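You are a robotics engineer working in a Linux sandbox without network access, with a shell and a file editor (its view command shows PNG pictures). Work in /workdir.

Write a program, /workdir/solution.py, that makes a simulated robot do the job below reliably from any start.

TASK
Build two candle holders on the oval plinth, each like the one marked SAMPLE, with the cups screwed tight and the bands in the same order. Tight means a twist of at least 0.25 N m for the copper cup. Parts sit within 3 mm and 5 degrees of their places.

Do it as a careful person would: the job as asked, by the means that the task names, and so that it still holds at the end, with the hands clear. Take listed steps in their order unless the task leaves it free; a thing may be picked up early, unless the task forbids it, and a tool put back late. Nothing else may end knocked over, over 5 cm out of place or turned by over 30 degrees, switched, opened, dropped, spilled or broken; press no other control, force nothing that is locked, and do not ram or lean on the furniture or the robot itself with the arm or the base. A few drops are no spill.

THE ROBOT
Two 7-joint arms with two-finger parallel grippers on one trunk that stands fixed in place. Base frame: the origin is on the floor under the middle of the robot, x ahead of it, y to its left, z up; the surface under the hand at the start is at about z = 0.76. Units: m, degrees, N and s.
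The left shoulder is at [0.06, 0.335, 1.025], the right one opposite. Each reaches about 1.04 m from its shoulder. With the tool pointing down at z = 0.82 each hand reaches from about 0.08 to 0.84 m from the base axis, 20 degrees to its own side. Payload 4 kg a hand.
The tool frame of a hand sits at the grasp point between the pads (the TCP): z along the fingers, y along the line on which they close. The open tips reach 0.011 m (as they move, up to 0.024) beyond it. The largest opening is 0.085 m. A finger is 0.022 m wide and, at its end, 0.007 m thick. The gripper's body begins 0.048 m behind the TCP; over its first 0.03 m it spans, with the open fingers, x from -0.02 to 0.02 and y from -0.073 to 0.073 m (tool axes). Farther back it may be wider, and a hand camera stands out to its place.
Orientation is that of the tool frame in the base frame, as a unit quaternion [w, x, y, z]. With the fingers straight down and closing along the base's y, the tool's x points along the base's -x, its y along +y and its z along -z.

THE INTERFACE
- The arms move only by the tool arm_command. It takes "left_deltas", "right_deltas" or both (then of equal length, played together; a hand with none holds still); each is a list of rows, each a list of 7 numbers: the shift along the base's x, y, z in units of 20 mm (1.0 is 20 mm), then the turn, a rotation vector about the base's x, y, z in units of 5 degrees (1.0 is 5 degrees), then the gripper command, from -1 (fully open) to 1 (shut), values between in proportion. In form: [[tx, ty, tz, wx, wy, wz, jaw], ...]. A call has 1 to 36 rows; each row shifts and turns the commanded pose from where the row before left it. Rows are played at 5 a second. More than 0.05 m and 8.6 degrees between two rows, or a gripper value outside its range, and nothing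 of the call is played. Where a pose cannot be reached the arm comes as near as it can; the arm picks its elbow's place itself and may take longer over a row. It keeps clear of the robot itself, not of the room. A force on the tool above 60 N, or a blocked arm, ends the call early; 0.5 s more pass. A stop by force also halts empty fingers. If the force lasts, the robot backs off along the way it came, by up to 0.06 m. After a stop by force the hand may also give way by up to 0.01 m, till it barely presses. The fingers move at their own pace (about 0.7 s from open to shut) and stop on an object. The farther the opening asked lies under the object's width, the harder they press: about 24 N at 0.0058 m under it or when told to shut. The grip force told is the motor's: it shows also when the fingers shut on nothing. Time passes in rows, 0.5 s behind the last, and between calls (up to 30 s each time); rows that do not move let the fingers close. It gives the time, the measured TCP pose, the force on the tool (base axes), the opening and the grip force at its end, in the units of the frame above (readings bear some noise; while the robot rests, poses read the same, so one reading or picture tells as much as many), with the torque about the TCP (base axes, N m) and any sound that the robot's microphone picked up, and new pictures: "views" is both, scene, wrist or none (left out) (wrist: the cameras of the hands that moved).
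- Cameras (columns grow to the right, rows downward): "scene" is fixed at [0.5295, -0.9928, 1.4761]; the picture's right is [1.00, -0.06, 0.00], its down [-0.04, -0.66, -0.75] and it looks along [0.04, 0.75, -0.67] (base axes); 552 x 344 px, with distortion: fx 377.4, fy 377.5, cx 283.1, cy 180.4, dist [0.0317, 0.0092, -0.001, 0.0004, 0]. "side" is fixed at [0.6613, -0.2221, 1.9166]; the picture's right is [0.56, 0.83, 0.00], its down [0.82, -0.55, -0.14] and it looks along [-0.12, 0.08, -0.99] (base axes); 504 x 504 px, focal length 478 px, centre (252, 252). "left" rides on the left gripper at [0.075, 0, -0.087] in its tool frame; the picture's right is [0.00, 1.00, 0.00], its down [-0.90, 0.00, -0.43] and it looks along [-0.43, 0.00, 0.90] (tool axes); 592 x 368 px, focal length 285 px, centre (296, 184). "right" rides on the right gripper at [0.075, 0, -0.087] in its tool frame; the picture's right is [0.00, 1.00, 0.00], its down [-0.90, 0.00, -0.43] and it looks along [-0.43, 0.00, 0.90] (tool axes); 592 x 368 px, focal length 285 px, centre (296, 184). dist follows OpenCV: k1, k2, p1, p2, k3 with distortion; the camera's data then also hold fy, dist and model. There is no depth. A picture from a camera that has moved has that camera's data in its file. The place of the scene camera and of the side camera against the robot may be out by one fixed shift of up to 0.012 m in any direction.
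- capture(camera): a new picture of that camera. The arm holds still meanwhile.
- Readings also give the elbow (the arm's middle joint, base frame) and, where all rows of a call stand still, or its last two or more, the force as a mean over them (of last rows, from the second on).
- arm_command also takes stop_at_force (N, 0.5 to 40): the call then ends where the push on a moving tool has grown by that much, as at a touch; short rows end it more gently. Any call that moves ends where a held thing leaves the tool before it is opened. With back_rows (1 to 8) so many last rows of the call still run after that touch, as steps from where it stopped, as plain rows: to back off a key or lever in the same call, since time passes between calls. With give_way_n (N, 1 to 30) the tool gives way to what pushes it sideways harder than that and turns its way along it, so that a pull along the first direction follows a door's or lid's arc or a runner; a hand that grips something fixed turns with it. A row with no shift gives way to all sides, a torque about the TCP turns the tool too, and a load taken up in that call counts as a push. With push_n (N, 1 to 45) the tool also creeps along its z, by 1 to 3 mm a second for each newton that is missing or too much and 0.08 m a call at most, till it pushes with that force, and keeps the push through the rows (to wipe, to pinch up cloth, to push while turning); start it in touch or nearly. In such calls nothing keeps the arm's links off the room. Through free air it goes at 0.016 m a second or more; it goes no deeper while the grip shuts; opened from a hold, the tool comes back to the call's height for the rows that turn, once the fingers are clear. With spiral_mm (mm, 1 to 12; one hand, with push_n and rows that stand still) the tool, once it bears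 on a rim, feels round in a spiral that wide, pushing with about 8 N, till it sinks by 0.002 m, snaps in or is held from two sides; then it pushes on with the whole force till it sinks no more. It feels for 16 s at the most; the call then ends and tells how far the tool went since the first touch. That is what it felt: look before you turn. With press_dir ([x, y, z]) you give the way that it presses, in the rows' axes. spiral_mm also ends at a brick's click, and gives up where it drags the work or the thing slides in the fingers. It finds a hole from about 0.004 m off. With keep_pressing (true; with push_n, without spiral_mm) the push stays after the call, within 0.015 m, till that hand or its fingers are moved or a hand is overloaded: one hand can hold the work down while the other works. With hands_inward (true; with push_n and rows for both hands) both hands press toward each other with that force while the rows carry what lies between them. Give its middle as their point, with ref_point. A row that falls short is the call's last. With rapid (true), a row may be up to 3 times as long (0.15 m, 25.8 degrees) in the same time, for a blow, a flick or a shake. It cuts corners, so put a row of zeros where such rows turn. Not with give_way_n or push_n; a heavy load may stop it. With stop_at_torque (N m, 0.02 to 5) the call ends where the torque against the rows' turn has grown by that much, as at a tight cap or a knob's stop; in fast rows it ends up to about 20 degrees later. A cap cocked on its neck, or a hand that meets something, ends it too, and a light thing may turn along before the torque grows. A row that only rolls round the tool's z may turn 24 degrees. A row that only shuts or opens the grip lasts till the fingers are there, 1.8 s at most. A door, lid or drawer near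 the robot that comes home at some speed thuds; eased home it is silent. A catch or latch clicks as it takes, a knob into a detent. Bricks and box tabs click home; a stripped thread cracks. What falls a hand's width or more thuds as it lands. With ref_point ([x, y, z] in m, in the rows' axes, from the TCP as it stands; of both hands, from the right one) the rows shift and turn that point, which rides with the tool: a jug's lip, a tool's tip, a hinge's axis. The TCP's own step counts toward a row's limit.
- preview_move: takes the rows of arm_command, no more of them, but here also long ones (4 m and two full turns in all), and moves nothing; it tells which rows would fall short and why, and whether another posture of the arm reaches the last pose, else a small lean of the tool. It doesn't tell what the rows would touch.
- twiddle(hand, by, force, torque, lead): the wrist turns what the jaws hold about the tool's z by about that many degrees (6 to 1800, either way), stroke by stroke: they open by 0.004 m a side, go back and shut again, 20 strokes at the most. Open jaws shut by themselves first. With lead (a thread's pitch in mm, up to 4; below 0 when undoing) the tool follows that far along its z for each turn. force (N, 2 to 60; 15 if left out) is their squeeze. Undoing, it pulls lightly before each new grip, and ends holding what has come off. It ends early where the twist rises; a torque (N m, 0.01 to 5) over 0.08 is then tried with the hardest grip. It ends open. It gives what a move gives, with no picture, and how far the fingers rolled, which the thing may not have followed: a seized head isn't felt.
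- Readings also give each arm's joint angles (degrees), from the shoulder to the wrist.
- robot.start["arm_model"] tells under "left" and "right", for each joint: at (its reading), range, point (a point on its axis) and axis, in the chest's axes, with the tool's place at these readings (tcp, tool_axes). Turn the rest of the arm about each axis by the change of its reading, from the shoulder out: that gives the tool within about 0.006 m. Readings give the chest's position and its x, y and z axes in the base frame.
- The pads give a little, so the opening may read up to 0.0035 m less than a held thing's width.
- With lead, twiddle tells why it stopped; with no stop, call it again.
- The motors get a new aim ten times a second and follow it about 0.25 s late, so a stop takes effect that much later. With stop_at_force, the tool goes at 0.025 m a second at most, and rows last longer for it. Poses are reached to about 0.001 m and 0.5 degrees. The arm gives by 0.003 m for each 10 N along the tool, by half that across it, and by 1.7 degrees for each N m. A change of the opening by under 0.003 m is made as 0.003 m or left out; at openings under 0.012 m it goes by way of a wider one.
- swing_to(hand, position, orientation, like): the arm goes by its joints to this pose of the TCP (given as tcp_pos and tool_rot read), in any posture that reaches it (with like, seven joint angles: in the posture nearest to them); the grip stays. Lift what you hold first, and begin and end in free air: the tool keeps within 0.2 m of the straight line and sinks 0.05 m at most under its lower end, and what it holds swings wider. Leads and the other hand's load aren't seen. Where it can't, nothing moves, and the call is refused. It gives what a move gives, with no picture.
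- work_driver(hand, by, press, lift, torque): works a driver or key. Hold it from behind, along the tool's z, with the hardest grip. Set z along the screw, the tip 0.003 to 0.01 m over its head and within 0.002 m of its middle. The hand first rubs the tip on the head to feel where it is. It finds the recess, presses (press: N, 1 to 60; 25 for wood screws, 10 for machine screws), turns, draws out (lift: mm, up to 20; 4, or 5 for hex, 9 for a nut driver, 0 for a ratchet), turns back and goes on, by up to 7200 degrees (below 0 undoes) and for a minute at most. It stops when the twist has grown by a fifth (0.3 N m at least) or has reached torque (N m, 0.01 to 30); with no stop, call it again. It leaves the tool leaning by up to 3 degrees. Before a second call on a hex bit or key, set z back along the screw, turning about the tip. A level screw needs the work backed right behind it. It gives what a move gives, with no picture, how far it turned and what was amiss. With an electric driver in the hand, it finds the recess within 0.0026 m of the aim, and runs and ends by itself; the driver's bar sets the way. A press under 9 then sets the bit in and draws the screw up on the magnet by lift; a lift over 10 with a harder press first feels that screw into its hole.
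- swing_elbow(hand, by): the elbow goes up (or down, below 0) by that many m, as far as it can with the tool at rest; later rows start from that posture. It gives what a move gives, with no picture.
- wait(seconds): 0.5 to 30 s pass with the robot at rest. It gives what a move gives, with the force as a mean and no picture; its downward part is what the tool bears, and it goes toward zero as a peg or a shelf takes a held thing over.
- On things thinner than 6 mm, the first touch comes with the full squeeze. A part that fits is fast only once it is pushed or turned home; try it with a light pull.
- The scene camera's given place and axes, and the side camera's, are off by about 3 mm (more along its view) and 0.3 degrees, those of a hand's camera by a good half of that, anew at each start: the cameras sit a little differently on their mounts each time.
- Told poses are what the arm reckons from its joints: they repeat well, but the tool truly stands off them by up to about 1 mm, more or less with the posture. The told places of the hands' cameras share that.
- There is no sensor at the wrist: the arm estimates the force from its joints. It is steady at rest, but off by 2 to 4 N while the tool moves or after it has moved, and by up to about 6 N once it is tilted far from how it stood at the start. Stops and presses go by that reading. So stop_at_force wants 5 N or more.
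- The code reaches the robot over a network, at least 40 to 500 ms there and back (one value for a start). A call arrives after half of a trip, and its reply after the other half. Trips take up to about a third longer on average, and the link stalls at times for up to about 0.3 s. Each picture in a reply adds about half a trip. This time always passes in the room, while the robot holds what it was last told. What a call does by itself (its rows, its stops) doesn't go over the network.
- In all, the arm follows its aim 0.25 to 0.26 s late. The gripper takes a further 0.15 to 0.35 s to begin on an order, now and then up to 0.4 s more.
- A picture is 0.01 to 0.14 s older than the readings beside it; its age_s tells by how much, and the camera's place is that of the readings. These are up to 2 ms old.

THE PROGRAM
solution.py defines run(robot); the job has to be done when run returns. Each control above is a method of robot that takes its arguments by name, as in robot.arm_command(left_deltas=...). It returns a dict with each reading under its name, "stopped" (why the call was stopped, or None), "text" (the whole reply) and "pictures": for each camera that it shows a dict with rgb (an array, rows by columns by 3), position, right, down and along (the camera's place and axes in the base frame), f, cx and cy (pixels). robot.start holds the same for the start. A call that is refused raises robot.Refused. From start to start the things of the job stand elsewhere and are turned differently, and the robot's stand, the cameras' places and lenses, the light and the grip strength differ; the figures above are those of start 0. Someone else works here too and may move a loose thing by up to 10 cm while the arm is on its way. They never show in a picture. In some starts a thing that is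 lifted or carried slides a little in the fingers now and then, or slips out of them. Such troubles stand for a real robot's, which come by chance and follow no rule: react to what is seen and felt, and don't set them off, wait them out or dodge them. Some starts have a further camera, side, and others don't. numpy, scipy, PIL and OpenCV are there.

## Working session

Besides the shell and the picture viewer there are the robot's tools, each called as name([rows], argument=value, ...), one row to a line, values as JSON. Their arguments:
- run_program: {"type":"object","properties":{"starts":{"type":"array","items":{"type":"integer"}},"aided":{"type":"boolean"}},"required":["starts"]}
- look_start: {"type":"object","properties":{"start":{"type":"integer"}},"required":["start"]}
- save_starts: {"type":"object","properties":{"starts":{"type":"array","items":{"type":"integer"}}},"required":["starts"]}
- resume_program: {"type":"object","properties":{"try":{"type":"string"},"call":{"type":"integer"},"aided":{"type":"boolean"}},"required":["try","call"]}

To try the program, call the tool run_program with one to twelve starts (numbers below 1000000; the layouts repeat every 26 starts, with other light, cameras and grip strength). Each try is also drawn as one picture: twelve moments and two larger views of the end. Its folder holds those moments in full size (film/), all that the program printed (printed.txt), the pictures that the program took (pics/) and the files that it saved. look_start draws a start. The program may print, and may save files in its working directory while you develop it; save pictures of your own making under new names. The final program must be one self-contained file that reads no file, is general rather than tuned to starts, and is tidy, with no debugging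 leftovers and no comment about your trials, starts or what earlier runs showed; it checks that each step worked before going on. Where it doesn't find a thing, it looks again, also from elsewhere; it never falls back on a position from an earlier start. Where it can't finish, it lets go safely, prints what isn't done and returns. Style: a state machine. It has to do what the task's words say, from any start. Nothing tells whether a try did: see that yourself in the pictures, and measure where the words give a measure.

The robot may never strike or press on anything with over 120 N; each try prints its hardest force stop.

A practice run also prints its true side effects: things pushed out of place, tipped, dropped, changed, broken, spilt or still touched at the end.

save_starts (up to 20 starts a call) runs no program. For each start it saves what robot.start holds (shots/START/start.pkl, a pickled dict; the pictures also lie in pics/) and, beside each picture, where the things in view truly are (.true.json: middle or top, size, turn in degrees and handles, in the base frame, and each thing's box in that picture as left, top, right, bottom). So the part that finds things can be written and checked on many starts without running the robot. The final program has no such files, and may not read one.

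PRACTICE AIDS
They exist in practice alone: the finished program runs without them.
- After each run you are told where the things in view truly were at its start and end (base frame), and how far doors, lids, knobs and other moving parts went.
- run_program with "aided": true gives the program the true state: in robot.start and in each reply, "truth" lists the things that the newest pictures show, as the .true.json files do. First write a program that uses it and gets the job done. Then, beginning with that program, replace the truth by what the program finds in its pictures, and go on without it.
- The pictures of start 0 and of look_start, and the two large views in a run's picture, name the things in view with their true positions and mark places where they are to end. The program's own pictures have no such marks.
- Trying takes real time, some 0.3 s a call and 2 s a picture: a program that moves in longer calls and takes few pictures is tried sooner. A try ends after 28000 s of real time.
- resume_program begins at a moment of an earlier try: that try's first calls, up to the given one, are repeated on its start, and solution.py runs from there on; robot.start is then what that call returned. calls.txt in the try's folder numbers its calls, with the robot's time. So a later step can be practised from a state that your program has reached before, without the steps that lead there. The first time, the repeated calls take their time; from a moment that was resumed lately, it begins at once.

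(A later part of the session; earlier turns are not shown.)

View /workdir/runs/029_start3000/film.png

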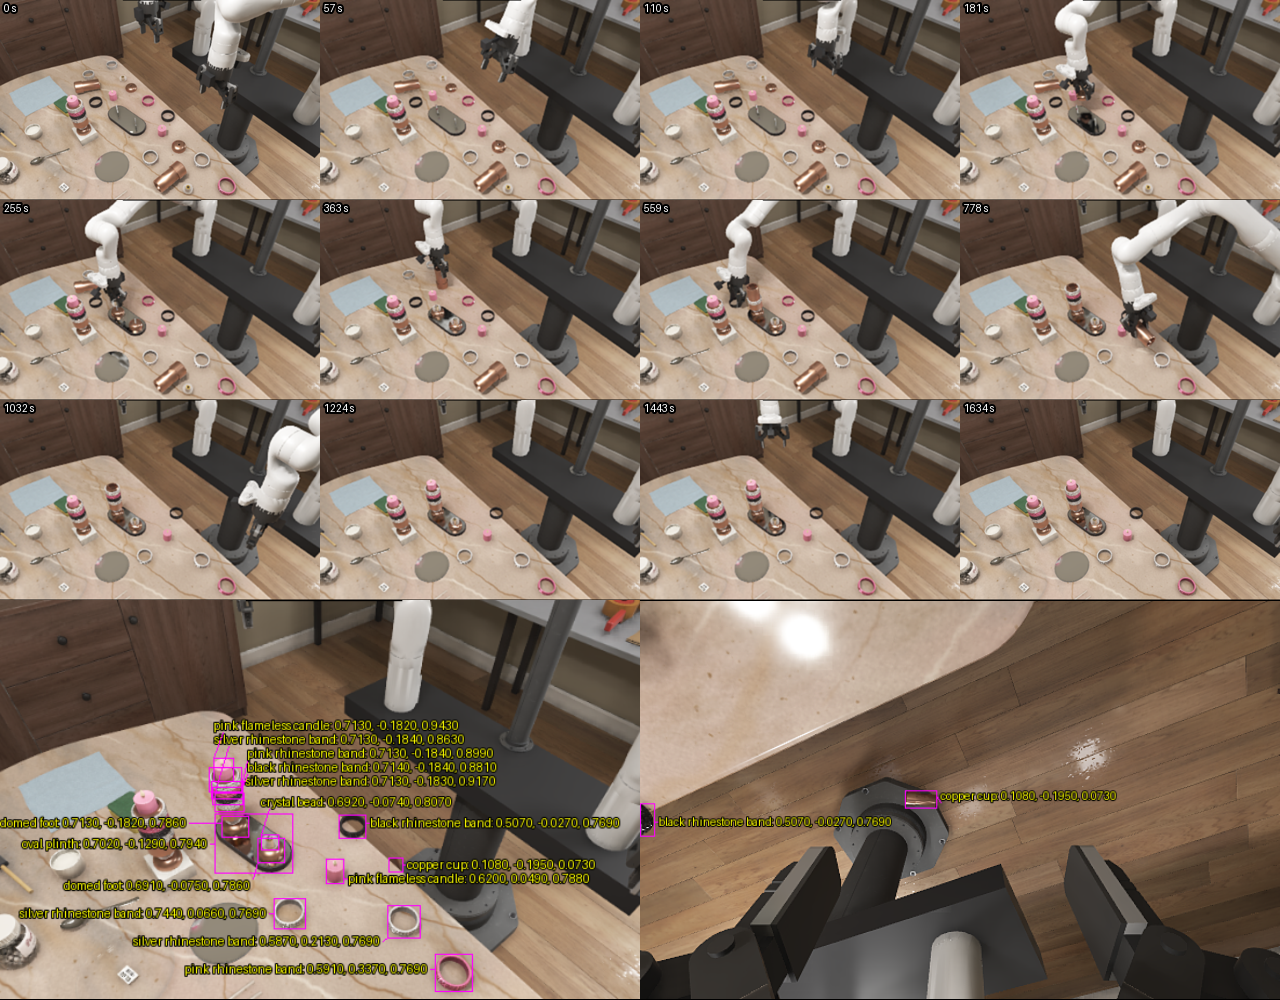

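View /workdir/runs/029_start3020/film.png

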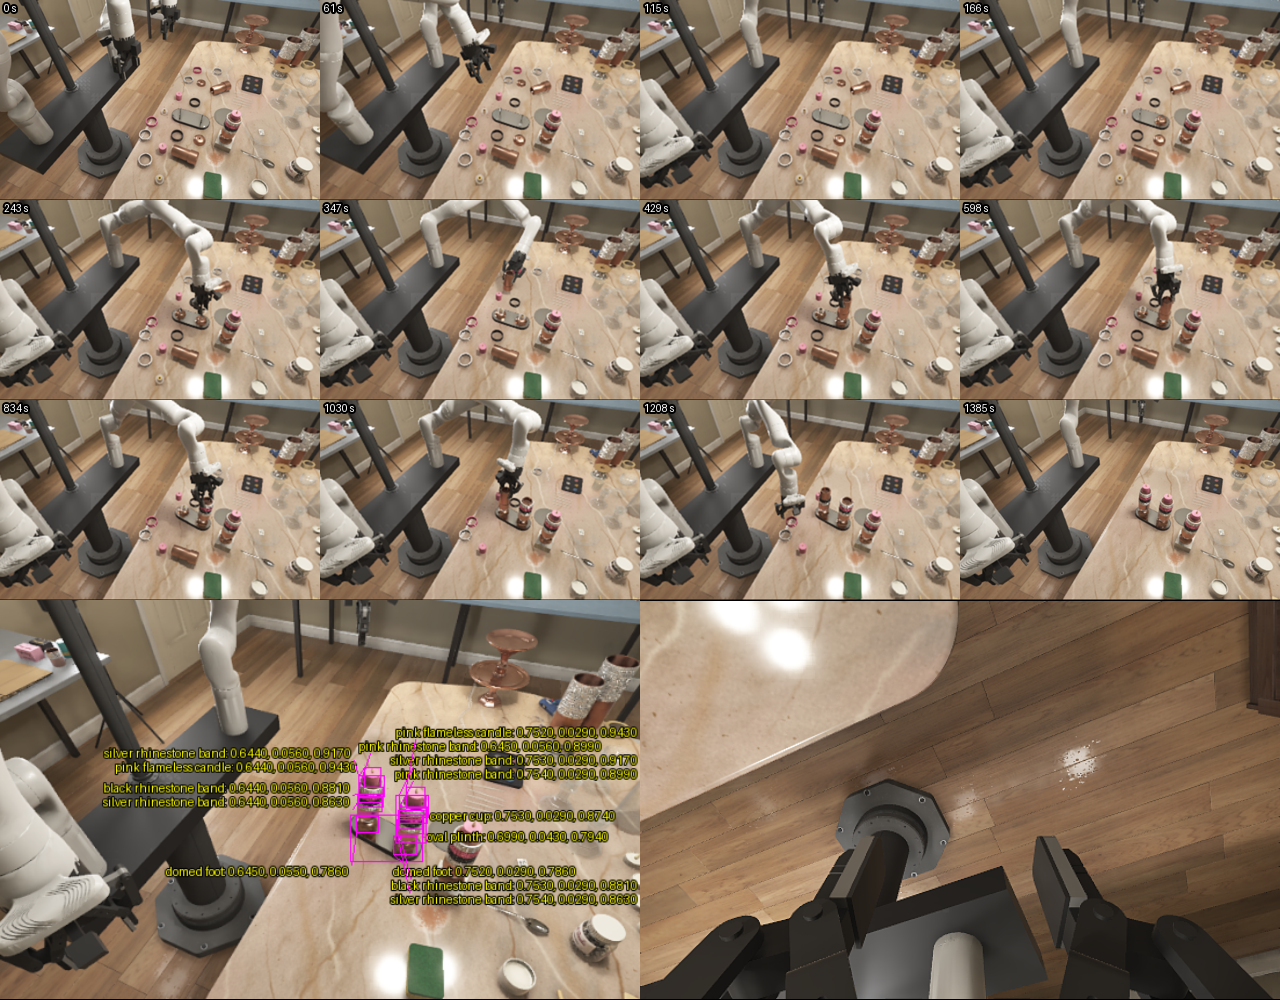

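```bash
cd /workdir && sed -n 620,1200p solution.py
```

```text
    return [[*xy, *xy, 0.008, TABLE + 0.03] for xy in chart.xy[::3, ::3][strange[::3, ::3]]]


def find_sample(views, low, high):
    """The holder on its block, by a pink candle high over a copper collar; its origin is the cup's underside."""
    chart, height = Chart(low, high, 0.004), 0.079
    candle, collar = chart.colour(views, "pink", height + 0.122), chart.colour(views, "copper", height + 0.012)
    cells = chart.peaks(cv2.blur(candle, (7, 7)) * cv2.blur(collar, (7, 7)), 0.05, 0.05, 6)
    found = [verify_sample(views, Pose(chart.spot(cell) + height * Z)) for cell in cells]
    return max(filter(None, found), key=lambda thing: thing.merit, default=None)


def verify_sample(views, pose):
    """The sample near this pose, if the views show its outline and four bands right over a bare collar; else None."""
    shape = SHAPES["sample"]
    pose, support = fit(shape, views, search(shape, views, [pose], lattice(0.028, 29, 2)), (3, 3, 3, 0, 0, 0))
    banded = all(read_bands(views, pose)) and not read_bands(views, pose.shifted(-BAND_HEIGHT * Z))[0]
    return Thing("sample", pose, merit=support) if banded and support > 0.55 else None


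def read_bands(views, pose):
    """The colours of the bands on the cup at this pose, lowest first; None where there is none to be seen."""
    colours = []
    for middle in (45, 63, 81, 99):
        points = pose.apply(np.vstack([circle(middle + up, 28.5, 48) for up in (-4, 0, 4)]))
        values = []
        for view in views:
            facing = unit((points - pose.p) * [1, 1, 0]) @ unit((view.pose.p - pose.p) * [1, 1, 0]) > 0.65
            seen = points[facing & view.shows(points)]
            values += zip(*(view.colour(name, seen) for name in ("pink", "copper", "light")))
        pink, copper, light = np.median(values, axis=0) if len(values) > 9 else (0, 1, 0)
        colours.append("pink" if pink > 0.5 else None if copper > 0.5 else "black" if light < -0.85 else "silver")
    return colours


# ---------------------------------------------------------------- finding a part that has fallen

def find_leads(kind, views, known, low, high):
    """Places, each with a score, where a patch has the colour of this kind and is no known thing."""
    chart, (colour, _, _) = Chart(low, high, 0.003), LOOKS[kind]
    views = [view.without([thing.cloud for thing in known]) for view in views]
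    tint = np.maximum(*(chart.colour(views, colour, height) for height in (0.02, 0.035)))
    size = (0.005 if kind == "bead" else 0.5 * SHAPES[kind].radius) / chart.cell
    score = cv2.GaussianBlur(tint, (0, 0), size) - cv2.GaussianBlur(tint, (0, 0), 4 * size)
    return [(chart.spot(cell), score[cell]) for cell in chart.peaks(score, 0.1, 0.08, 30)]


def patch_middle(colour, views, spot, reach):
    """The middle of the patch of room, about this large and near the spot, that has this colour in all the views."""
    cells = (lattice(1, 35, 3) * [reach + 0.03, reach + 0.03, 0.045] + spot + 0.045 * Z).reshape(-1, 35, 3)
    seen = np.array([view.sample(view.clear, view.project(cells)) for view in views])
    tint = (seen * [view.colour(colour, cells) for view in views]).sum(axis=0) / (seen.sum(axis=0) + 0.5)
    cells, middle = cells.reshape(-1, 3), spot + 0.025 * Z
    for _ in range(5):
        nearness = np.exp(-(np.linalg.norm(cells - middle, axis=1) / (reach + 0.01)) ** 4)
        middle = np.average(cells, axis=0, weights=nearness * tint.ravel() ** 6 + 1e-12)
    return middle


def wick_first(candle, views):
    """The candle, turned end for end where the views show its wick at the other end."""
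    views = [view.behind([candle]) for view in views]
    ways = [candle.pose, candle.pose.turned(turn(candle.pose.R[:, 1], 180), candle.middle)]
    candle.pose = max(ways, key=lambda pose: fit(WICK, views, pose, (0.5, 0.5, 0.5, 0, 0, 0))[1])
    return candle


def guess_fallen(kind, views, middle):
    """Poses of a part near this middle: standing on the table or the plinth, and tilted every way."""
    shape, soft = SHAPES[kind], [view.softened() for view in views]
    for height in (0, 0.016):
        yield search(shape, views, [Pose([*middle[:2], TABLE + height])], lattice(0.018, 37, 2))
    for tilt in range(0, 91 if kind == "bead" else 181, 30):
        for toward in np.linspace(0, 360, int(14 * np.sin(np.radians(tilt))) + 1, endpoint=False):
            R = turn(Z, toward) @ turn(Y, tilt)
            pose = search(shape, soft, [Pose(middle - R[:, 2] * shape.height / 2, R)], lattice(0.012, 9, 3))
            yield search(shape, views, [pose], lattice(0.002, 5, 3))


def find_fallen(kind, views, known, spot):
    """The part of this kind near the spot, however it lies and whatever it rests on; None where there is none."""
    shape, colour, found = SHAPES[kind], LOOKS[kind][0], []
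    bare = [view.without([thing.cloud for thing in known]) for view in views]
    for pose in guess_fallen(kind, views, patch_middle(colour, bare, spot, max(shape.radius, shape.height / 2))):
        pose, support = fit(shape, views, pose, (5, 5, 5, 12, 12, 0), pose.R, (4, 4, 3, 3, 2, 2))
        thing = Thing(kind, Pose(pose.p, turn(Z, heading(pose.axis)) @ turn(Y, angle(pose.axis, Z))), merit=support)
        in_sight = sum(view.shows(thing.cloud).mean() > 0.6 for view in views) > 1
        new = all(np.linalg.norm(thing.middle - other.middle) > 0.02 for other in known if other.kind == kind)
        if support > 0.5 and in_sight and new and -0.004 < thing.lowest - TABLE < 0.03 and coloured(thing, views):
            holed = ramp(hollow(thing, views), 0, 0.5) if kind == "foot" else 0
            found.append((thing, support + 0.3 * holed - halo(views, thing, colour)))
    best, score = max(found, key=last_of, default=(None, 0))
    if score < 0.3:
        return None
    return wick_first(best, views) if kind == "candle" else best


def rest_pose(thing):
    """The exact pose of a thing that stands or lies on the table; None where it does neither."""
    if thing.lowest < TABLE + 0.004 and thing.upright:
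        return Pose([*thing.middle[:2], TABLE])
    if thing.lowest < TABLE + 0.004 and thing.kind in ("cup", "candle") and abs(thing.tilt - 92) < 6:
        return lying(thing.kind, thing.middle, heading(thing.pose.axis))
    return None


# ---------------------------------------------------------------- the hands

OPEN = 0.085
AT_EASE = [-24, 16, 0, 85, 0, 79, 0]


class Trouble(Exception):
    """A step didn't work."""


def tip_reach(gap):
    """How far the finger tips stand beyond the TCP at this opening."""
    return float(np.sqrt(0.0572 ** 2 - (gap / 2 - 0.005) ** 2) - 0.0332)


def slab(xs, corners, spacing):
    """Points along a closed line of (y, z) corners, at each of these x; mm in, m out."""
    corners = np.array(corners, float)
    line = np.vstack([np.linspace(a, b, int(np.linalg.norm(b - a) / spacing) + 1, endpoint=False)
                      for a, b in zip(corners, np.roll(corners, -1, axis=0))])
    return np.vstack([np.column_stack([np.full(len(line), x), line]) for x in xs]) / 1000


def finger_links(gap):
    """The links of both fingers in the tool frame, each as a cloud of points."""
    g, t = gap * 500, tip_reach(gap) * 1000
    links = [(11, [(g, t), (g + 7, t), (g + 7, t - 37.5), (g, t - 37.5)]),
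             (7, [(g + 7, t - 11), (g + 13, t - 12), (g + 14, t - 38)]),
             (13, [(g + 2, t - 38), (g + 14, t - 39), (g + 33, t - 50), (g + 33, t - 70), (g + 2, t - 48)]),
             (19.5, [(g, t - 44), (g + 12, t - 50), (20, -80), (6, -76)])]
    return [slab((-width, 0, width), corners, 9) * [1, side, 1] for width, corners in links for side in (1, -1)]


BODY = np.vstack([slab((55, 70, 85, 100), [(-24, -70), (24, -70), (24, -115), (-24, -115)], 20),
                  slab((-58, -45), [(-30, -85), (30, -85), (30, -115), (-30, -115)], 20),
                  slab((60, 80), [(-47, -135), (47, -135), (47, -160), (-47, -160)], 20),
                  circle(-68, 20, 8), *[circle(z, 48, 14) for z in range(-70, -360, -25)]])


def hand_cloud(gap):
    return np.vstack([*finger_links(gap), BODY])


class Hand:
    """One arm. A tool pose is made of a place, a direction and a roll; roll 0 has the camera facing outward."""

    def __init__(self, robot, name, readings):
        self.robot, self.name, self.readings = robot, name, readings
        self.side = 1 if name == "left" else -1
        self.shoulder = np.array([0.06, 0.335 * self.side, 1.025])
        self.rest = self.frame(np.array([0.45, 0.5 * self.side, 1.06]), -Z, 0)
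        self.opening = OPEN
        self.creep = 0.0
        self.mount = self.white = None
        self.mishaps = []

    def read(self, what):
        return self.readings[f"{self.name}_{what}"]

    @property
    def pose(self):
        return Pose(self.read("tcp_pos"), Rotation.from_quat(np.roll(self.read("tool_rot"), -1)).as_matrix())

    @property
    def gap(self):
        return self.read("finger_gap")

    @property
    def contorted(self):
        """Whether the elbow has swung far out or the wrist has flipped over."""
        joints = self.read("joint angles")
        return abs(joints[2]) > 70 or abs(joints[4]) > 80 or joints[5] < 5

    def outward(self, p):
        return heading(p - self.shoulder)

    def frame(self, p, along, roll):
        return Pose(p, swing(-Z, along) @ turn(Z, self.outward(p) - self.side * roll) @ np.diag([1.0, -1, -1]))

    def roll(self, pose):
        yaw = heading(swing(pose.axis, -Z) @ pose.R[:, 0])
        return (self.side * (self.outward(pose.p) - yaw) + 145) % 360 - 145

    def wrist(self, pose):
        return pose.p - 0.3095 * pose.axis - self.shoulder

    def within_reach(self, pose):
        """The pose, leaning outward where the arm is too short for it as it is."""
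        for _ in range(30):
            if np.linalg.norm(self.wrist(pose)) > 0.724:
                pose = pose.turned(turn(level(self.outward(pose.p) - 90), 1), pose.p)
        return pose

    def strain(self, pose):
        """How near its limits the arm is at this pose: 0 at ease, up to 1, and endless beyond them."""
        upper, lower, wrist = 0.4208, 0.3143, self.wrist(pose)
        span = np.linalg.norm(wrist)
        if not 0.3 < span < 0.718 or wrist[0] < 0.18:
            return np.inf
        bend = np.arccos((span ** 2 + lower ** 2 - upper ** 2) / (2 * span * lower))
        forearm = np.cos(bend) * wrist / span - np.sin(bend) * unit(Z - wrist * wrist[2] / span ** 2)
        flex = angle(forearm, pose.axis)
        return max(ramp(span, 0.68, 0.718), ramp(flex, 95, 112), ramp(flex, 35, 10)) if flex < 112 else np.inf

    def shuns(self, pose):
        """Whether something has lately gone wrong with the hand at about this pose."""
        return any(shift < 0.1 and spin < 35 for shift, spin in map(pose.distance, self.mishaps))

    def between(self, start, end, step=0.04, degrees=7.5):
        """Poses from start (left out) to end, rolling the way that the wrist's range allows."""
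        rolls = self.roll(start), self.roll(end)
        spin = rolls[1] - rolls[0] + self.side * (self.outward(start.p) - self.outward(end.p))
        n = int(np.ceil(max(np.linalg.norm(end.p - start.p) / step,
                            np.hypot(spin, angle(start.axis, end.axis)) / degrees, 1)))
        return [self.frame(start.p + t * (end.p - start.p), unit(start.axis + t * (end.axis - start.axis)),
                           rolls[0] + t * (rolls[1] - rolls[0])) for t in np.arange(1, n + 1) / n]

    def rows(self, poses, split=True):
        rows, last = [], self.pose.shifted(-self.creep * Z)
        for pose in poses:
            shift = pose.p - last.p
            spin = Rotation.from_matrix(pose.R @ last.R.T).as_rotvec(degrees=True)
            n = int(max(np.linalg.norm(shift) / 0.049, np.linalg.norm(spin) / 8.5)) + 1 if split else 1
            rows += [[*map(float, shift / 0.02 / n), *map(float, spin / 5 / n), self.jaw]] * n
            last = pose
        return rows

    @property
    def jaw(self):
        return float(1 - 2 * self.opening / OPEN)

    def can_follow(self, stations):
        """Whether the robot says that the arm gets through these poses."""
        poses = [pose for a, b in zip([self.pose, *stations], stations) for pose in self.between(a, b, 0.5, 60)]
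        try:
            reply = self.robot.preview_move(**{f"{self.name}_deltas": self.rows(poses, split=False)[:36]})
        except self.robot.Refused:
            return True
        return "fall short" not in reply["text"]

    def play(self, poses, rest=0, look=False, **options):
        """Run through the poses, then stand still for some rows. Returns whether nothing stopped the arm."""
        rows = self.rows(poses) + [[0.0] * 6 + [self.jaw]] * (rest + look)
        self.creep *= not poses
        while rows:
            chunk, rows = rows[:36], rows[36:]
            views = "wrist" if look and not rows else "none"
            self.readings.update(self.robot.arm_command(**{f"{self.name}_deltas": chunk}, views=views, **options))
            if self.readings["stopped"]:
                return False
        return True

    def go(self, poses, look=False):
        """Run through poses in free air."""
        for way in (poses, poses[-1:]):
            if not self.play(way, look=look):
                raise Trouble(f"the {self.name} arm was stopped: {self.readings['stopped']}")
            shift, spin = self.pose.distance(poses[-1])
            if shift < 0.005 and spin < 4:
                return
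            if shift > 0.02 or spin > 10:
                break
        raise Trouble(f"the {self.name} arm fell short")

    def settle(self, pose):
        """Go to a pose close by, and take out what error is left."""
        self.go(self.between(self.pose, pose, 0.012))
        shift, spin = self.pose.distance(pose)
        if shift > 0.0002 or spin > 0.2:
            self.go([pose])

    def relax(self):
        """Swing from free air to the rest pose, where the arm's posture is far from the one at ease."""
        orientation = np.roll(Rotation.from_matrix(self.rest.R).as_quat(), 1).tolist()
        for _ in range(4):
            if np.abs(np.subtract(self.read("joint angles"), AT_EASE)).max() < 35:
                return
            try:
                self.readings.update(self.robot.swing_to(hand=self.name, position=self.rest.p.tolist(),
                                                         orientation=orientation, like=AT_EASE))
            except self.robot.Refused:
                self.play([self.pose.shifted(0.03 * Z)])

    def feel(self, pose, step, look=False):
        """Go straight to the pose, but stop at a touch. Returns how much of the way is left."""
        left = np.inf
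        while not self.play(self.between(self.pose, pose, step), look=look, stop_at_force=7):
            before, left = left, np.linalg.norm(self.pose.p - pose.p)
            if before - left < 0.002 or left < 0.002 or "force" not in self.readings["stopped"]:
                break
        return float(np.linalg.norm(self.pose.p - pose.p))

    def press(self, poses, push, **options):
        """Run through the poses while pushing down, which leaves the arm's aim lower than the hand."""
        free = self.play(poses, push_n=push, press_dir=[0, 0, -1], **options)
        self.creep = 0.0007 * push * free
        return free

    def set_opening(self, opening):
        self.opening = opening
        self.play([], rest=1)

    def shot(self):
        return self.readings["pictures"][self.name], self.pose, self.gap

    def view(self, shot=None):
        picture, tool, gap = shot or self.shot()
        return View(picture, tool * self.mount, self.white).without([tool.apply(link) for link in finger_links(gap)])

    def calibrate(self, pictures):
        self.mount = find_mount(pictures)
        self.white = np.median([picture["rgb"][:220:3, ::3] for picture in pictures], axis=(0, 1, 2))


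# ---------------------------------------------------------------- keeping clear

def offsets(points, prisms):
    """How far each point is beside and above each prism."""
    start, way = prisms[:, :2], prisms[:, 2:4] - prisms[:, :2]
    flat = points[:, None, :2] - start
    along = np.clip((flat * way).sum(axis=2) / np.maximum((way * way).sum(axis=1), 1e-9), 0, 1)
    return np.linalg.norm(flat - along[..., None] * way, axis=2) - prisms[:, 4], points[:, 2:] - prisms[:, 5]


class Room:
    """Upright prisms on the table that a hand and its load keep clear of."""

    def __init__(self, things, extra=()):
        self.prisms = np.array([*(row for thing in things for row in thing.prisms()), *extra]).reshape(-1, 6)

    def near(self, points, margin):
        """Offsets between those points and prisms that may come within the margin of each other."""
        points = points[points[:, 2] < self.prisms[:, 5].max(initial=0) + margin]
        if not len(points):
            return np.zeros((2, 0))
        low, high = points[:, :2].min(axis=0) - margin, points[:, :2].max(axis=0) + margin
        ends, radius = self.prisms[:, :4].reshape(-1, 2, 2), self.prisms[:, 4:5]
        close = np.all((ends.max(axis=1) + radius > low) & (ends.min(axis=1) - radius < high), axis=1)
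        return offsets(points, self.prisms[close])

    def clearance(self, points, most=0.02):
        beside, above = self.near(points, most)
        return float(np.hypot(np.maximum(beside, 0), np.maximum(above, 0)).min(initial=most))

    def distance(self, point):
        """How much bare table there is round the point, up to 0.08."""
        return self.clearance(np.array([[*point[:2], TABLE]]), 0.08)

    def lift(self, points, margin):
        """How far the points must rise to clear everything by the margin."""
        beside, above = self.near(points, margin)
        return float(max((margin - above[beside < margin]).max(initial=0), TABLE + margin - points[:, 2].min()))

    def route(self, hand, start, goal, cloud, margin, cruise):
        """Poses that lead over everything, at least cruise over the table, to the goal or a clear place above it."""
        poses = [start, *hand.between(start, goal, 0.018)]
        base = min(start.p[2], goal.p[2])
        poses = [pose.shifted(Z * (base - pose.p[2])) for pose in poses]
        clouds = [pose.apply(cloud) for pose in poses]
        lifts = np.array([self.lift(points, margin) for points in clouds])
        last = max(lifts[-1], goal.p[2] - base)
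        if len(poses) > 3:
            lifts = np.maximum(lifts, [TABLE + cruise - points[:, 2].min() for points in clouds])
        lifts = ndimage.maximum_filter1d(lifts, 3)
        lifts[0], lifts[-1] = max(lifts[0], start.p[2] - base), max(lifts[-1], last)
        index = np.arange(len(poses))
        lifts = (lifts - 0.02 * np.abs(index[:, None] - index)).max(axis=1)
        across = [pose.shifted(Z * lift) for pose, lift in zip(poses, lifts)]
        up, down = hand.between(start, across[0], 0.015), hand.between(across[-1], poses[-1].shifted(Z * last), 0.015)
        return [hand.within_reach(pose) for pose in (*up, *across, *down)]


# ---------------------------------------------------------------- the holders and the choice of grips

# For each kind of part: its width where it is gripped, and the height of the finger tips over its underside.
GRIPS = {"foot": (0.057, 0.001), "bead": (0.0345, 0.001), "cup": (0.049, 0.078),
         "band": (0.058, 0.0015), "candle": (0.034, 0.024)}
# Where a part that doesn't stand is gripped, along its axis.
PINCHES = {"foot": 0.002, "bead": 0.011, "cup": 0.068, "candle": 0.026}
# Heights over the table: of each part's underside in a holder, and of the top that it has to go over or into.
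SEATS = {"foot": 0.016, "bead": 0.036, "cup": 0.058, "band": 0.094, "candle": 0.155}
ENTRIES = {"foot": 0.067, "bead": 0.067, "cup": 0.067, "band": 0.171, "candle": 0.171}
SPARE = 0.014
TILTS = {0: 0.0, 15: 0.4, 25: 1.0, 35: 3.0}
STEEP_TILTS = {45: 4.0, 55: 5.0}
RAISING_TILTS = {sign * tilt: cost for tilt, cost in {40: 0.3, 50: 0.0, 60: 0.4, 70: 2.0}.items() for sign in (1, -1)}
FLIPPING_TILTS = {105: 3.0, 120: 3.0, 130: 3.5, 140: 4.0, -105: 3.5, -120: 5.0, -130: 8.0}
ROLLS = np.arange(-120, 166, 15)


def cheapest(moves):
    return min((move.cost for move in moves), default=np.inf)


class Step:
    """One part to go on one of the two rods (-1 or 1); it is begun once the part is on the holder."""

    def __init__(self, rod, kind, colour=None, place=0):
        self.rod, self.kind, self.colour = rod, kind, colour
        self.begun = self.done = False
        self.place, self.seat = place, SEATS[kind] + place * BAND_HEIGHT
        self.name = f"{colour} band" if colour else kind

    def pose(self, plinth):
        return Pose([*plinth.pose.apply(X * 0.055 * self.rod)[:2], TABLE + self.seat])

    def thing(self, plinth):
        return Thing(self.kind, self.pose(plinth), self.colour)


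class Move:
    """How a hand takes a thing from start to end (poses of the thing); grip is the tool's pose in the thing's frame."""

    def __init__(self, hand, thing, grip, start, end, cost, sweep=None):
        self.hand, self.thing, self.grip, self.start, self.end = hand, thing, grip, start, end
        self.cost, self.sweep, self.first_grip = cost, sweep, grip
        self.width = GRIPS[thing.kind][0]

    def stations(self, kind):
        """The tool poses that try the arm hardest."""
        start, end = self.start * self.grip, self.end * self.grip
        rise = max(TABLE + ENTRIES[kind] + 0.03 - self.end.p[2], 0.05) if self.builds else 0.05
        swept = [end.turned(turn(Z, yaw), self.end.p) for yaw in self.sweep or ()]
        return [start.shifted(0.06 * Z), start, end.shifted(rise * Z), end, *swept]

    @property
    def builds(self):
        return self.end.p[2] > TABLE + 0.01 and angle(self.end.axis, Z) < 45

    @property
    def slid(self):
        shift, spin = self.grip.distance(self.first_grip)
        return shift > 0.003 or spin > 3

    def load(self):
        """The hand and what it holds, with room for a slide, in the tool's frame."""
        cloud = self.thing.shape.cloud
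        held = np.vstack([cloud, cloud - Z * self.thing.shape.height / 10])
        return np.vstack([hand_cloud(self.width), self.grip.inverse().apply(held)])


def grip_pose(kind, tilt, pinch=None):
    """The tool in a part's frame, leaning by tilt so that its camera rises."""
    width, low = GRIPS[kind]
    R = turn(Y, -tilt) @ np.diag([1.0, -1, -1])
    pinch = pinch or low + 0.011 * (abs(R[0, 2]) + abs(R[2, 2]))
    return Pose(Z * pinch - R[:, 2] * (tip_reach(width) - 0.011), R)


def over(tool, height):
    """The tool pose that far up, by the way that keeps its fingers beside what they straddle."""
    up = Z - tool.R[2, 1] * tool.R[:, 1]
    return tool.shifted(up * height / up[2])


def viewpoint(seated, kind):
    """Where a held part waits, above and beside its place, for the camera to see both."""
    return seated.shifted(Z * (TABLE + ENTRIES[kind] + 0.016 - seated.p[2]) - 0.045 * seated.R[:, 0])


class Planner:
    """Weighs the ways to take up and set down a thing by reach and by the room left round the hand."""

    def __init__(self, hands, thing, others, clutter):
        self.hands, self.thing, self.others = hands, thing, others
        self.room, self.clutter = Room(others), Room([], clutter)
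        self.cloud = hand_cloud(GRIPS[thing.kind][0] + SPARE)

    def cost(self, hand, tool, rise, room=None):
        strain = max(hand.strain(tool), hand.strain(tool.shifted(Z * rise)))
        if strain == np.inf or not ROLLS[0] - 5 < hand.roll(tool) < ROLLS[-1] + 10:
            return np.inf
        points = tool.apply(self.cloud)
        gap = min((room or self.room).clearance(points), tool.apply(BODY)[:, 2].min() - TABLE)
        if gap < 0.002 or points[:, 2].min() < TABLE + 0.001:
            return np.inf
        crowding = 4 * ramp(gap, 0.016, 0.002) ** 2 + 2 * ramp(self.clutter.clearance(points), 0.012, 0) ** 2
        return 0.7 * strain + crowding + 0.3 * (hand.roll(tool) / 150) ** 2 + 0.8 * hand.shuns(tool)

    @staticmethod
    def turns(hand, p):
        """Upright poses at p, in clockwise order, over the wrist's range."""
        return [Pose(p, turn(Z, yaw)) for yaw in sorted(hand.outward(p) - hand.side * ROLLS, reverse=True)]

    def pick(self, hand, grip):
        """The best pose to give the thing's frame for this grip, and its cost."""
        starts = [self.thing.pose * Pose(R=turn(Z, yaw)) for yaw in range(0, 360, 15)]
        return min(((start, self.cost(hand, start * grip, 0.07) + 3 * abs(start.R[2, 1]))
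                    for start in starts if abs(start.R[2, 1]) < 0.45), key=last_of)

    def grips(self):
        """The grips by which the thing can be stood on the table, each with a cost."""
        thing, grips = self.thing, []
        if thing.tilt < 60:
            room_below = 0.003 * Z * (not rest_pose(thing))
            grips += [(grip_pose(thing.kind, tilt).shifted(room_below), dislike)
                      for tilt, dislike in (TILTS | STEEP_TILTS).items()]
        if thing.tilt > 35:
            tilts = RAISING_TILTS | (FLIPPING_TILTS if thing.kind == "foot" else {})
            grips += [(grip_pose(thing.kind, tilt, PINCHES[thing.kind]), dislike) for tilt, dislike in tilts.items()]
        return grips

    def effort(self):
        """The least cost of taking the thing up."""
        return min(self.pick(hand, grip)[1] + dislike for hand in self.hands for grip, dislike in self.grips())

    def release(self, grip):
        """The thing's pose over a spot as it is let go: standing, or, if held from below, about to tip upright."""
        if grip.axis[2] < 0:
            return Pose()
        pose = Pose(R=turn(Y, 60 * np.sign(grip.axis[0])))
        points = np.vstack([self.thing.shape.cloud, grip.apply(self.cloud) - 0.01 * pose.R[2]])
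        return pose.shifted(-pose.apply(points)[:, 2].min() * Z)

    def builds(self, step, seat):
        """Moves that bring the upright thing to its seat on a holder."""
        room = Room([thing for thing in self.others if apart(thing.pose.p, seat) > 0.01])
        rise = ENTRIES[step.kind] - step.seat + (0.06 if step.kind == "candle" else 0.03)
        for hand in self.hands:
            ends = self.turns(hand, seat)
            for tilt, dislike in TILTS.items():
                grip = grip_pose(step.kind, tilt)
                start, cost = self.pick(hand, grip)
                if cost == np.inf:
                    continue
                costs = np.array([self.cost(hand, end * grip, rise, room) for end in ends])
                runs, count = ndimage.label(costs < 3)
                for run in range(1, count + 1):
                    fit_for = np.flatnonzero(runs == run)
                    if step.kind != "cup":
                        best = fit_for[np.argmin(costs[fit_for])]
                        yield Move(hand, self.thing, grip, start, ends[best], cost + costs[best] + dislike)
                        continue
                    for trim in (0, 1, 2):
                        arc = fit_for[trim:len(fit_for) - trim]
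                        if len(arc) > 4:
                            best = arc[np.argmin(costs[arc[:-3]])]
                            total = cost + costs[arc].mean() + dislike + 8 / len(arc)
                            sweep = 15.0 * (best - arc[0]), 15.0 * (best - arc[-1])
                            yield Move(hand, self.thing, grip, start, ends[best], total, sweep)

    def stagings(self, spots):
        """Moves that stand the thing upright on one of these spots, each given with a cost."""
        for hand in self.hands:
            for grip, dislike in self.grips():
                (start, cost), release = self.pick(hand, grip), self.release(grip)
                for spot, toll in spots if cost < np.inf else ():
                    ends = self.turns(hand, spot)
                    ends += [end * Pose(R=turn(Z, 180)) for end in ends[:5]]
                    ends = [end * release for end in ends]
                    end, more = min(((end, self.cost(hand, end * grip, 0.07)) for end in ends), key=last_of)
                    if more < np.inf:
                        yield Move(hand, self.thing, grip, start, end, cost + more + dislike + toll)

    def shifts(self, spots):
        """Moves that lay the thing on one of these spots, turned so that it can be stood up from there."""
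        kind, places = self.thing.kind, []
        for spot, toll in spots:
            for toward in range(90, 271, 30):
                after = copy.copy(self)
                after.thing = Thing(kind, lying(kind, spot, toward))
                if self.room.clearance(after.thing.cloud) > 0.008:
                    places.append((after.thing.pose, toll + after.effort()))
        for hand in self.hands:
            for tilt in (90, -90, 110, -110, 125, -125):
                grip = grip_pose(kind, tilt, PINCHES[kind] * 0.8)
                start, cost = self.pick(hand, grip)
                for place, toll in sorted(places, key=last_of)[:12] if cost < np.inf else ():
                    end = place * self.thing.pose.inverse() * start
                    total = cost + self.cost(hand, end * grip, 0.07) + toll + abs(tilt) / 90 + 2
                    if total < np.inf:
                        yield Move(hand, self.thing, grip, start, end, total)


# ---------------------------------------------------------------- the job
```

```bash
cd /workdir && sed -n 1200,1500p solution.py
```

```text
# ---------------------------------------------------------------- the job

AREA = (0.33, -0.75), (0.92, 0.7)
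# Rounds of places to look down from: the camera's x, y for each hand, and its height.
ROUNDS = [
    {"left": [(0.59, 0.2), (0.59, 0.42)], "right": [(0.59, 0.0), (0.59, -0.22), (0.59, -0.45)]},
    {"left": [(0.5, 0.08), (0.68, 0.1), (0.68, 0.33), (0.5, 0.35)],
     "right": [(0.5, -0.12), (0.68, -0.1), (0.68, -0.33), (0.66, -0.55), (0.5, -0.55), (0.5, -0.33)]},
]
LOOKOUT = 1.15
# A cup counts as tight once so many twists have read over so many N m, since the arm only estimates them.
TIGHT = {1: 0.5, 2: 0.32, 4: 0.26}
# Offsets at which a part is offered to its holder, one after the other, while it doesn't go on.
TRIALS = [np.zeros(3), np.zeros(3), *circle(0, 1.2, 5)]
MOST_TROUBLES = 6
MOST_MOVES = 16


class Job:
    """The state machine: each state is a method that does its work, checks it, and returns the next state."""

    def __init__(self, robot):
        readings = dict(robot.start)
        self.hands = [Hand(robot, name, readings) for name in ("left", "right")]
        self.plinth = self.sample = self.step = self.move = self.ground = None
        self.parts, self.clutter, self.steps, self.leads = [], [], [], []
        self.suspects = set()
        self.holding = False
        self.misses = self.troubles = self.attempts = self.moves = 0

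    def run(self):
        state = self.get_ready
        while state:
            try:
                state = state()
            except (Trouble, self.hands[0].robot.Refused) as trouble:
                print(f"{state.__name__}: {trouble}")
                self.troubles += 1
                state = self.recover if self.troubles < MOST_TROUBLES + 3 else None
        self.report()

    def report(self):
        if not self.steps:
            print("Nothing is done: the plinth and the sample were not both made out.")
        for step in self.todo:
            print(f"Not done: {step.name} on holder {1 if step.rod < 0 else 2}.")
        if self.steps and not self.todo:
            print("Both holders are built.")

    # ---- what is known of the room

    @property
    def todo(self):
        return [step for step in self.steps if not step.done]

    @property
    def on_holder(self):
        """Whether the part that is being moved sits on its holder already."""
        return self.move.builds and self.step.begun

    def stacked(self, but=()):
        return [step.thing(self.plinth) for step in self.steps if step.begun and step not in but]

    def everything(self, but=None):
        things = (*self.parts, *self.stacked(), self.plinth, self.sample)
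        return [thing for thing in things if thing and thing is not but]

    def loose(self, things):
        """Those of the things that are no part of the holders or the sample."""
        fixed = Room([thing for thing in (self.plinth, self.sample) if thing])
        return [thing for thing in things if fixed.distance(thing.middle) > 0.01]

    def short_of(self, kind):
        return sum(thing.kind == kind for thing in self.everything()) < 2

    def believed(self, part):
        """A part that may have fallen can look upright from afar; it is believed only where it was so before."""
        return part.kind not in self.suspects or any(
            np.linalg.norm(old.middle - part.middle) < 0.008 and angle(old.pose.axis, part.pose.axis) < 20
            for old in self.parts if old.kind == part.kind)

    def doubt(self, thing):
        """Forget the part; all of its kind that turn up anew are to be looked at closely."""
        self.parts = [old for old in self.parts if old.kind != thing.kind or apart(old.middle, thing.middle) > 0.015]
        self.suspects |= {thing.kind} & LOOKS.keys()

    # ---- ways of moving

    def route(self, hand, goal, margin=0.014):
        """A load is carried low, so that it doesn't fall far; an empty hand keeps well above the loose parts."""
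        loaded = self.holding and hand is self.move.hand
        cloud = self.move.load() if loaded else hand_cloud(hand.opening)
        return Room(self.everything(), self.clutter).route(hand, hand.pose, goal, cloud, margin, 0 if loaded else 0.08)

    def travel(self, hand, goal, look=False, margin=0.014):
        hand.go(self.route(hand, goal, margin), look)

    def aim(self, hand, eye, outward=0):
        """Put the hand's camera at eye, looking down or so many degrees ahead, and take a picture."""
        R = turn(Y, -25.5 - outward) @ np.diag([1.0, -1, -1])
        self.travel(hand, Pose(np.array(eye) - R @ MOUNT.p, R), look=True)
        return hand.shot()

    def views_of(self, hand, target, distance, slant, spacing):
        """Views of a point, with the tool leaning by slant, from sides that lie so many degrees apart.

        The sides from which the farther holder doesn't hide it come first.
        """
        other = max((self.plinth.pose.apply(X * 0.055 * rod) for rod in (-1, 1)), key=lambda p: apart(p, target))
        choices = []
        for yaw in hand.outward(target) - hand.side * ROLLS:
            R = turn(Z, yaw) @ turn(Y, slant) @ np.diag([1.0, -1, -1])
            tool = Pose(target - R @ (MOUNT.p + distance * MOUNT.axis), R)
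            hidden = ramp(angle(level(yaw), (other - target) * [1, 1, 0]), 70, 40)
            choices.append((tool, hand.strain(tool) + 3 * hidden + abs(hand.roll(tool) - hand.roll(hand.pose)) / 200))
        self.travel(hand, hand.pose.shifted(0.01 * Z))
        hand.opening = OPEN
        used = []
        for tool, cost in sorted(choices, key=last_of):
            if cost < np.inf and all(angle(tool.R[:, 1], side) > spacing for side in used):
                used.append(tool.R[:, 1])
                self.travel(hand, tool, look=True)
                yield hand.view()

    def park(self, hand):
        if np.linalg.norm(hand.pose.p - hand.rest.p) > 0.02:
            hand.play(self.route(hand, hand.rest, 0.04))
        if hand.pose.p[2] < 1.0:
            raise Trouble(f"the {hand.name} arm doesn't get clear")
        hand.relax()

    def take_turn(self, hand):
        for other in self.hands:
            if other is not hand or hand.contorted:
                self.park(other)

    def grip(self):
        self.move.hand.set_opening(0)
        self.holding = True
        self.check_hold()

    def let_go(self):
        self.move.hand.set_opening(self.move.width + SPARE)
        self.holding = False

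    def still_holding(self):
        self.holding = self.holding and abs(self.move.hand.gap - self.move.width) < 0.005
        return self.holding

    def check_hold(self):
        if not self.still_holding():
            raise Trouble(f"the {self.move.thing.name} is not in the fingers")

    # ---- states: looking round

    def get_ready(self):
        for hand in self.hands:
            hand.go([hand.pose.shifted(Z * max(hand.rest.p[2] - hand.pose.p[2], 0))])
            hand.relax()
        return self.survey

    def survey(self):
        stations = ROUNDS[self.misses % len(ROUNDS)]
        down, ahead = [], []
        for hand in self.hands:
            self.take_turn(hand)
            hand.set_opening(OPEN)
            shots, raised = [], []
            for x, y in stations[hand.name]:
                shots.append(self.aim(hand, (x, y, LOOKOUT)))
                if not self.sample and -0.3 < y < 0.3:
                    raised.append(self.aim(hand, (x, y, LOOKOUT), 30))
            if not hand.mount:
                hand.calibrate([picture for picture, _, _ in shots])
            down += [hand.view(shot) for shot in shots]
            ahead += [hand.view(shot) for shot in raised]
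        self.plinth = self.find_plinth_again(down)
        self.sample = self.sample or find_sample(ahead, (0.55, -0.6), (1.1, 0.6))
        down = [view.behind(self.stacked()) for view in down]
        self.parts = [part for part in self.loose(find_parts(down, *AREA)) if self.believed(part)]
        self.clutter = find_clutter(down, self.everything(), *AREA)
        if not self.plinth or not self.sample:
            return self.look_again("the plinth or the sample")
        last = self.move.start.p if self.move else self.plinth.middle
        leads = [(kind, spot, score - 0.5 * min(apart(spot, last), apart(spot, self.plinth.middle)))
                 for kind in LOOKS if self.short_of(kind)
                 for spot, score in find_leads(kind, down, self.everything(but=self.plinth), *AREA)]
        self.leads = [(kind, spot) for kind, spot, _ in sorted(leads, key=last_of, reverse=True)[:4]]
        return self.examine

    def examine(self):
        """Look closely, from several sides, at the next spot where a missing part may lie."""
        self.leads = [(kind, spot) for kind, spot in self.leads if self.short_of(kind)]
        if not self.leads:
            return self.choose if self.steps else self.study_sample
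        kind, spot = self.leads.pop(0)
        hand = min(self.hands, key=lambda hand: apart(hand.shoulder, spot))
        self.take_turn(hand)
        tall = [self.sample, *self.stacked()]
        views = [view.behind(tall) for view in self.views_of(hand, spot + 0.02 * Z, 0.18 + SHAPES[kind].height, 0, 65)]
        part = find_fallen(kind, views, self.everything(but=self.plinth), spot) if views else None
        if part:
            part.pose = rest_pose(part) or part.pose
            print(f"A {kind} is found at {np.round(part.middle, 3)}, tilted by {part.tilt:.0f} degrees.")
            self.parts.append(part)
            self.clutter = [row for row in self.clutter if Room([part]).distance(row) > 0.015]
        return self.examine

    def find_plinth_again(self, views):
        """The plinth, with its rods named as before."""
        plinth = find_plinth(views, *AREA) or self.plinth
        if self.plinth and plinth.pose.R[:, 0] @ self.plinth.pose.R[:, 0] < 0:
            plinth.pose = plinth.pose * Pose(R=turn(Z, 180))
        return plinth

    def look_again(self, what):
        self.misses += 1
        if self.misses > 3:
            print(f"Can't find {what}.")
            return self.stop
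        return self.survey

    def study_sample(self):
        hand = min(self.hands, key=lambda hand: apart(hand.shoulder, self.sample.pose.p))
        self.take_turn(hand)
        eye = self.sample.pose.p + (-0.2 - 0.03 * self.misses, 0.04 * self.misses, 0.22)
        views = [hand.view(self.aim(hand, eye, 45))]
        self.sample = verify_sample(views, self.sample.pose)
        if not self.sample:
            return self.look_again("the sample's bands")
        order = read_bands(views, self.sample.pose)
        print("The sample's bands, from below:", ", ".join(order))
        rods = sorted((-1, 1), key=lambda rod: -self.plinth.pose.apply(X * rod)[0])
        self.steps = [Step(rod, kind) for kind in ("foot", "bead") for rod in rods]
        for rod in rods:
            self.steps += [Step(rod, "cup"), *(Step(rod, "band", colour, k) for k, colour in enumerate(order))]
        self.steps += [Step(rod, "candle") for rod in rods]
        self.ground = cv2.convexHull(np.float32([thing.middle[:2] for thing in (*self.parts, self.plinth)]))
        return self.choose

    # ---- states: choosing what to do

    def choose(self):
        if not self.todo:
            return self.inspect
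        self.moves += 1
        if self.moves > MOST_MOVES:
            print(f"Moving parts about doesn't get the {self.todo[0].name} any further.")
            return self.stop
        for self.step, moves in self.plans():
            for self.move in sorted(moves, key=lambda move: move.cost)[:12]:
                self.take_turn(self.move.hand)
                if self.move.hand.can_follow(self.move.stations(self.step.kind)):
                    self.attempts = 0
                    return self.regrip if self.on_holder else self.pick
        return self.look_again(f"a {self.todo[0].name} that can be taken")

    def plans(self):
        """The steps that may come next, the most fitting first, each with moves that further it."""
        firsts = [step for k, step in enumerate(self.todo) if all(step.rod != other.rod for other in self.todo[:k])]
        cup_next = firsts[0].kind == "cup" and not firsts[0].begun
        for part in self.parts:
            if self.astray(part) or cup_next and self.hemmed_in(part):
                yield firsts[0], self.relocations(part, self.plinth.pose.p)
        for step in firsts:
            yield step, self.regrips(step) if step.begun else self.options(step)
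        for step in firsts:
            wanted = [part for part in self.parts if part.name == step.name]
            for part in self.parts:
                if any(0 < apart(part.middle, other.middle) < part.shape.radius + other.shape.radius + 0.04
                       for other in wanted):
                    yield step, self.relocations(part, self.plinth.pose.p)

    def astray(self, part):
        """Whether the part has come to rest on something or against the plinth."""
        return not rest_pose(part) or Room([self.plinth]).clearance(part.cloud) < 0.003

    def hemmed_in(self, part):
        """Whether the finished holders would keep the hands from this part."""
        around = [self.plinth, self.sample, *(step.thing(self.plinth) for step in self.steps)]
        return (apart(part.middle, self.plinth.middle) < 0.25
                and Planner(self.hands, part, around, []).effort() > 2.5 + Planner(self.hands, part, [], []).effort())

    def regrips(self, step):
        """Moves that take hold of a cup that is on its rod already."""
        cup = step.thing(self.plinth)
        others = [thing for thing in self.everything() if apart(thing.pose.p, cup.pose.p) > 0.01]
        return list(Planner(self.hands, cup, others, self.clutter).builds(step, cup.pose.p))

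    def options(self, step):
        """Moves that bring a loose part to this step's place, or to where that is easier."""
        seat = step.pose(self.plinth).p
        wanted = sum(other.name == step.name and not other.begun for other in self.todo)
        parts = sorted((part for part in self.parts if part.name == step.name), key=lambda part: -part.merit)[:wanted]
        side = 1 if seat[1] > self.plinth.pose.p[1] else -1
        moves = []
        for rank, part in enumerate(sorted(parts, key=lambda part: (not part.upright, -side * part.middle[1]))):
            planner = Planner(self.hands, part, self.everything(but=part), self.clutter)
            found = list(planner.builds(step, seat)) if part.upright and rest_pose(part) else []
            if cheapest(found) > 4:
                found += self.relocations(part, seat)
```

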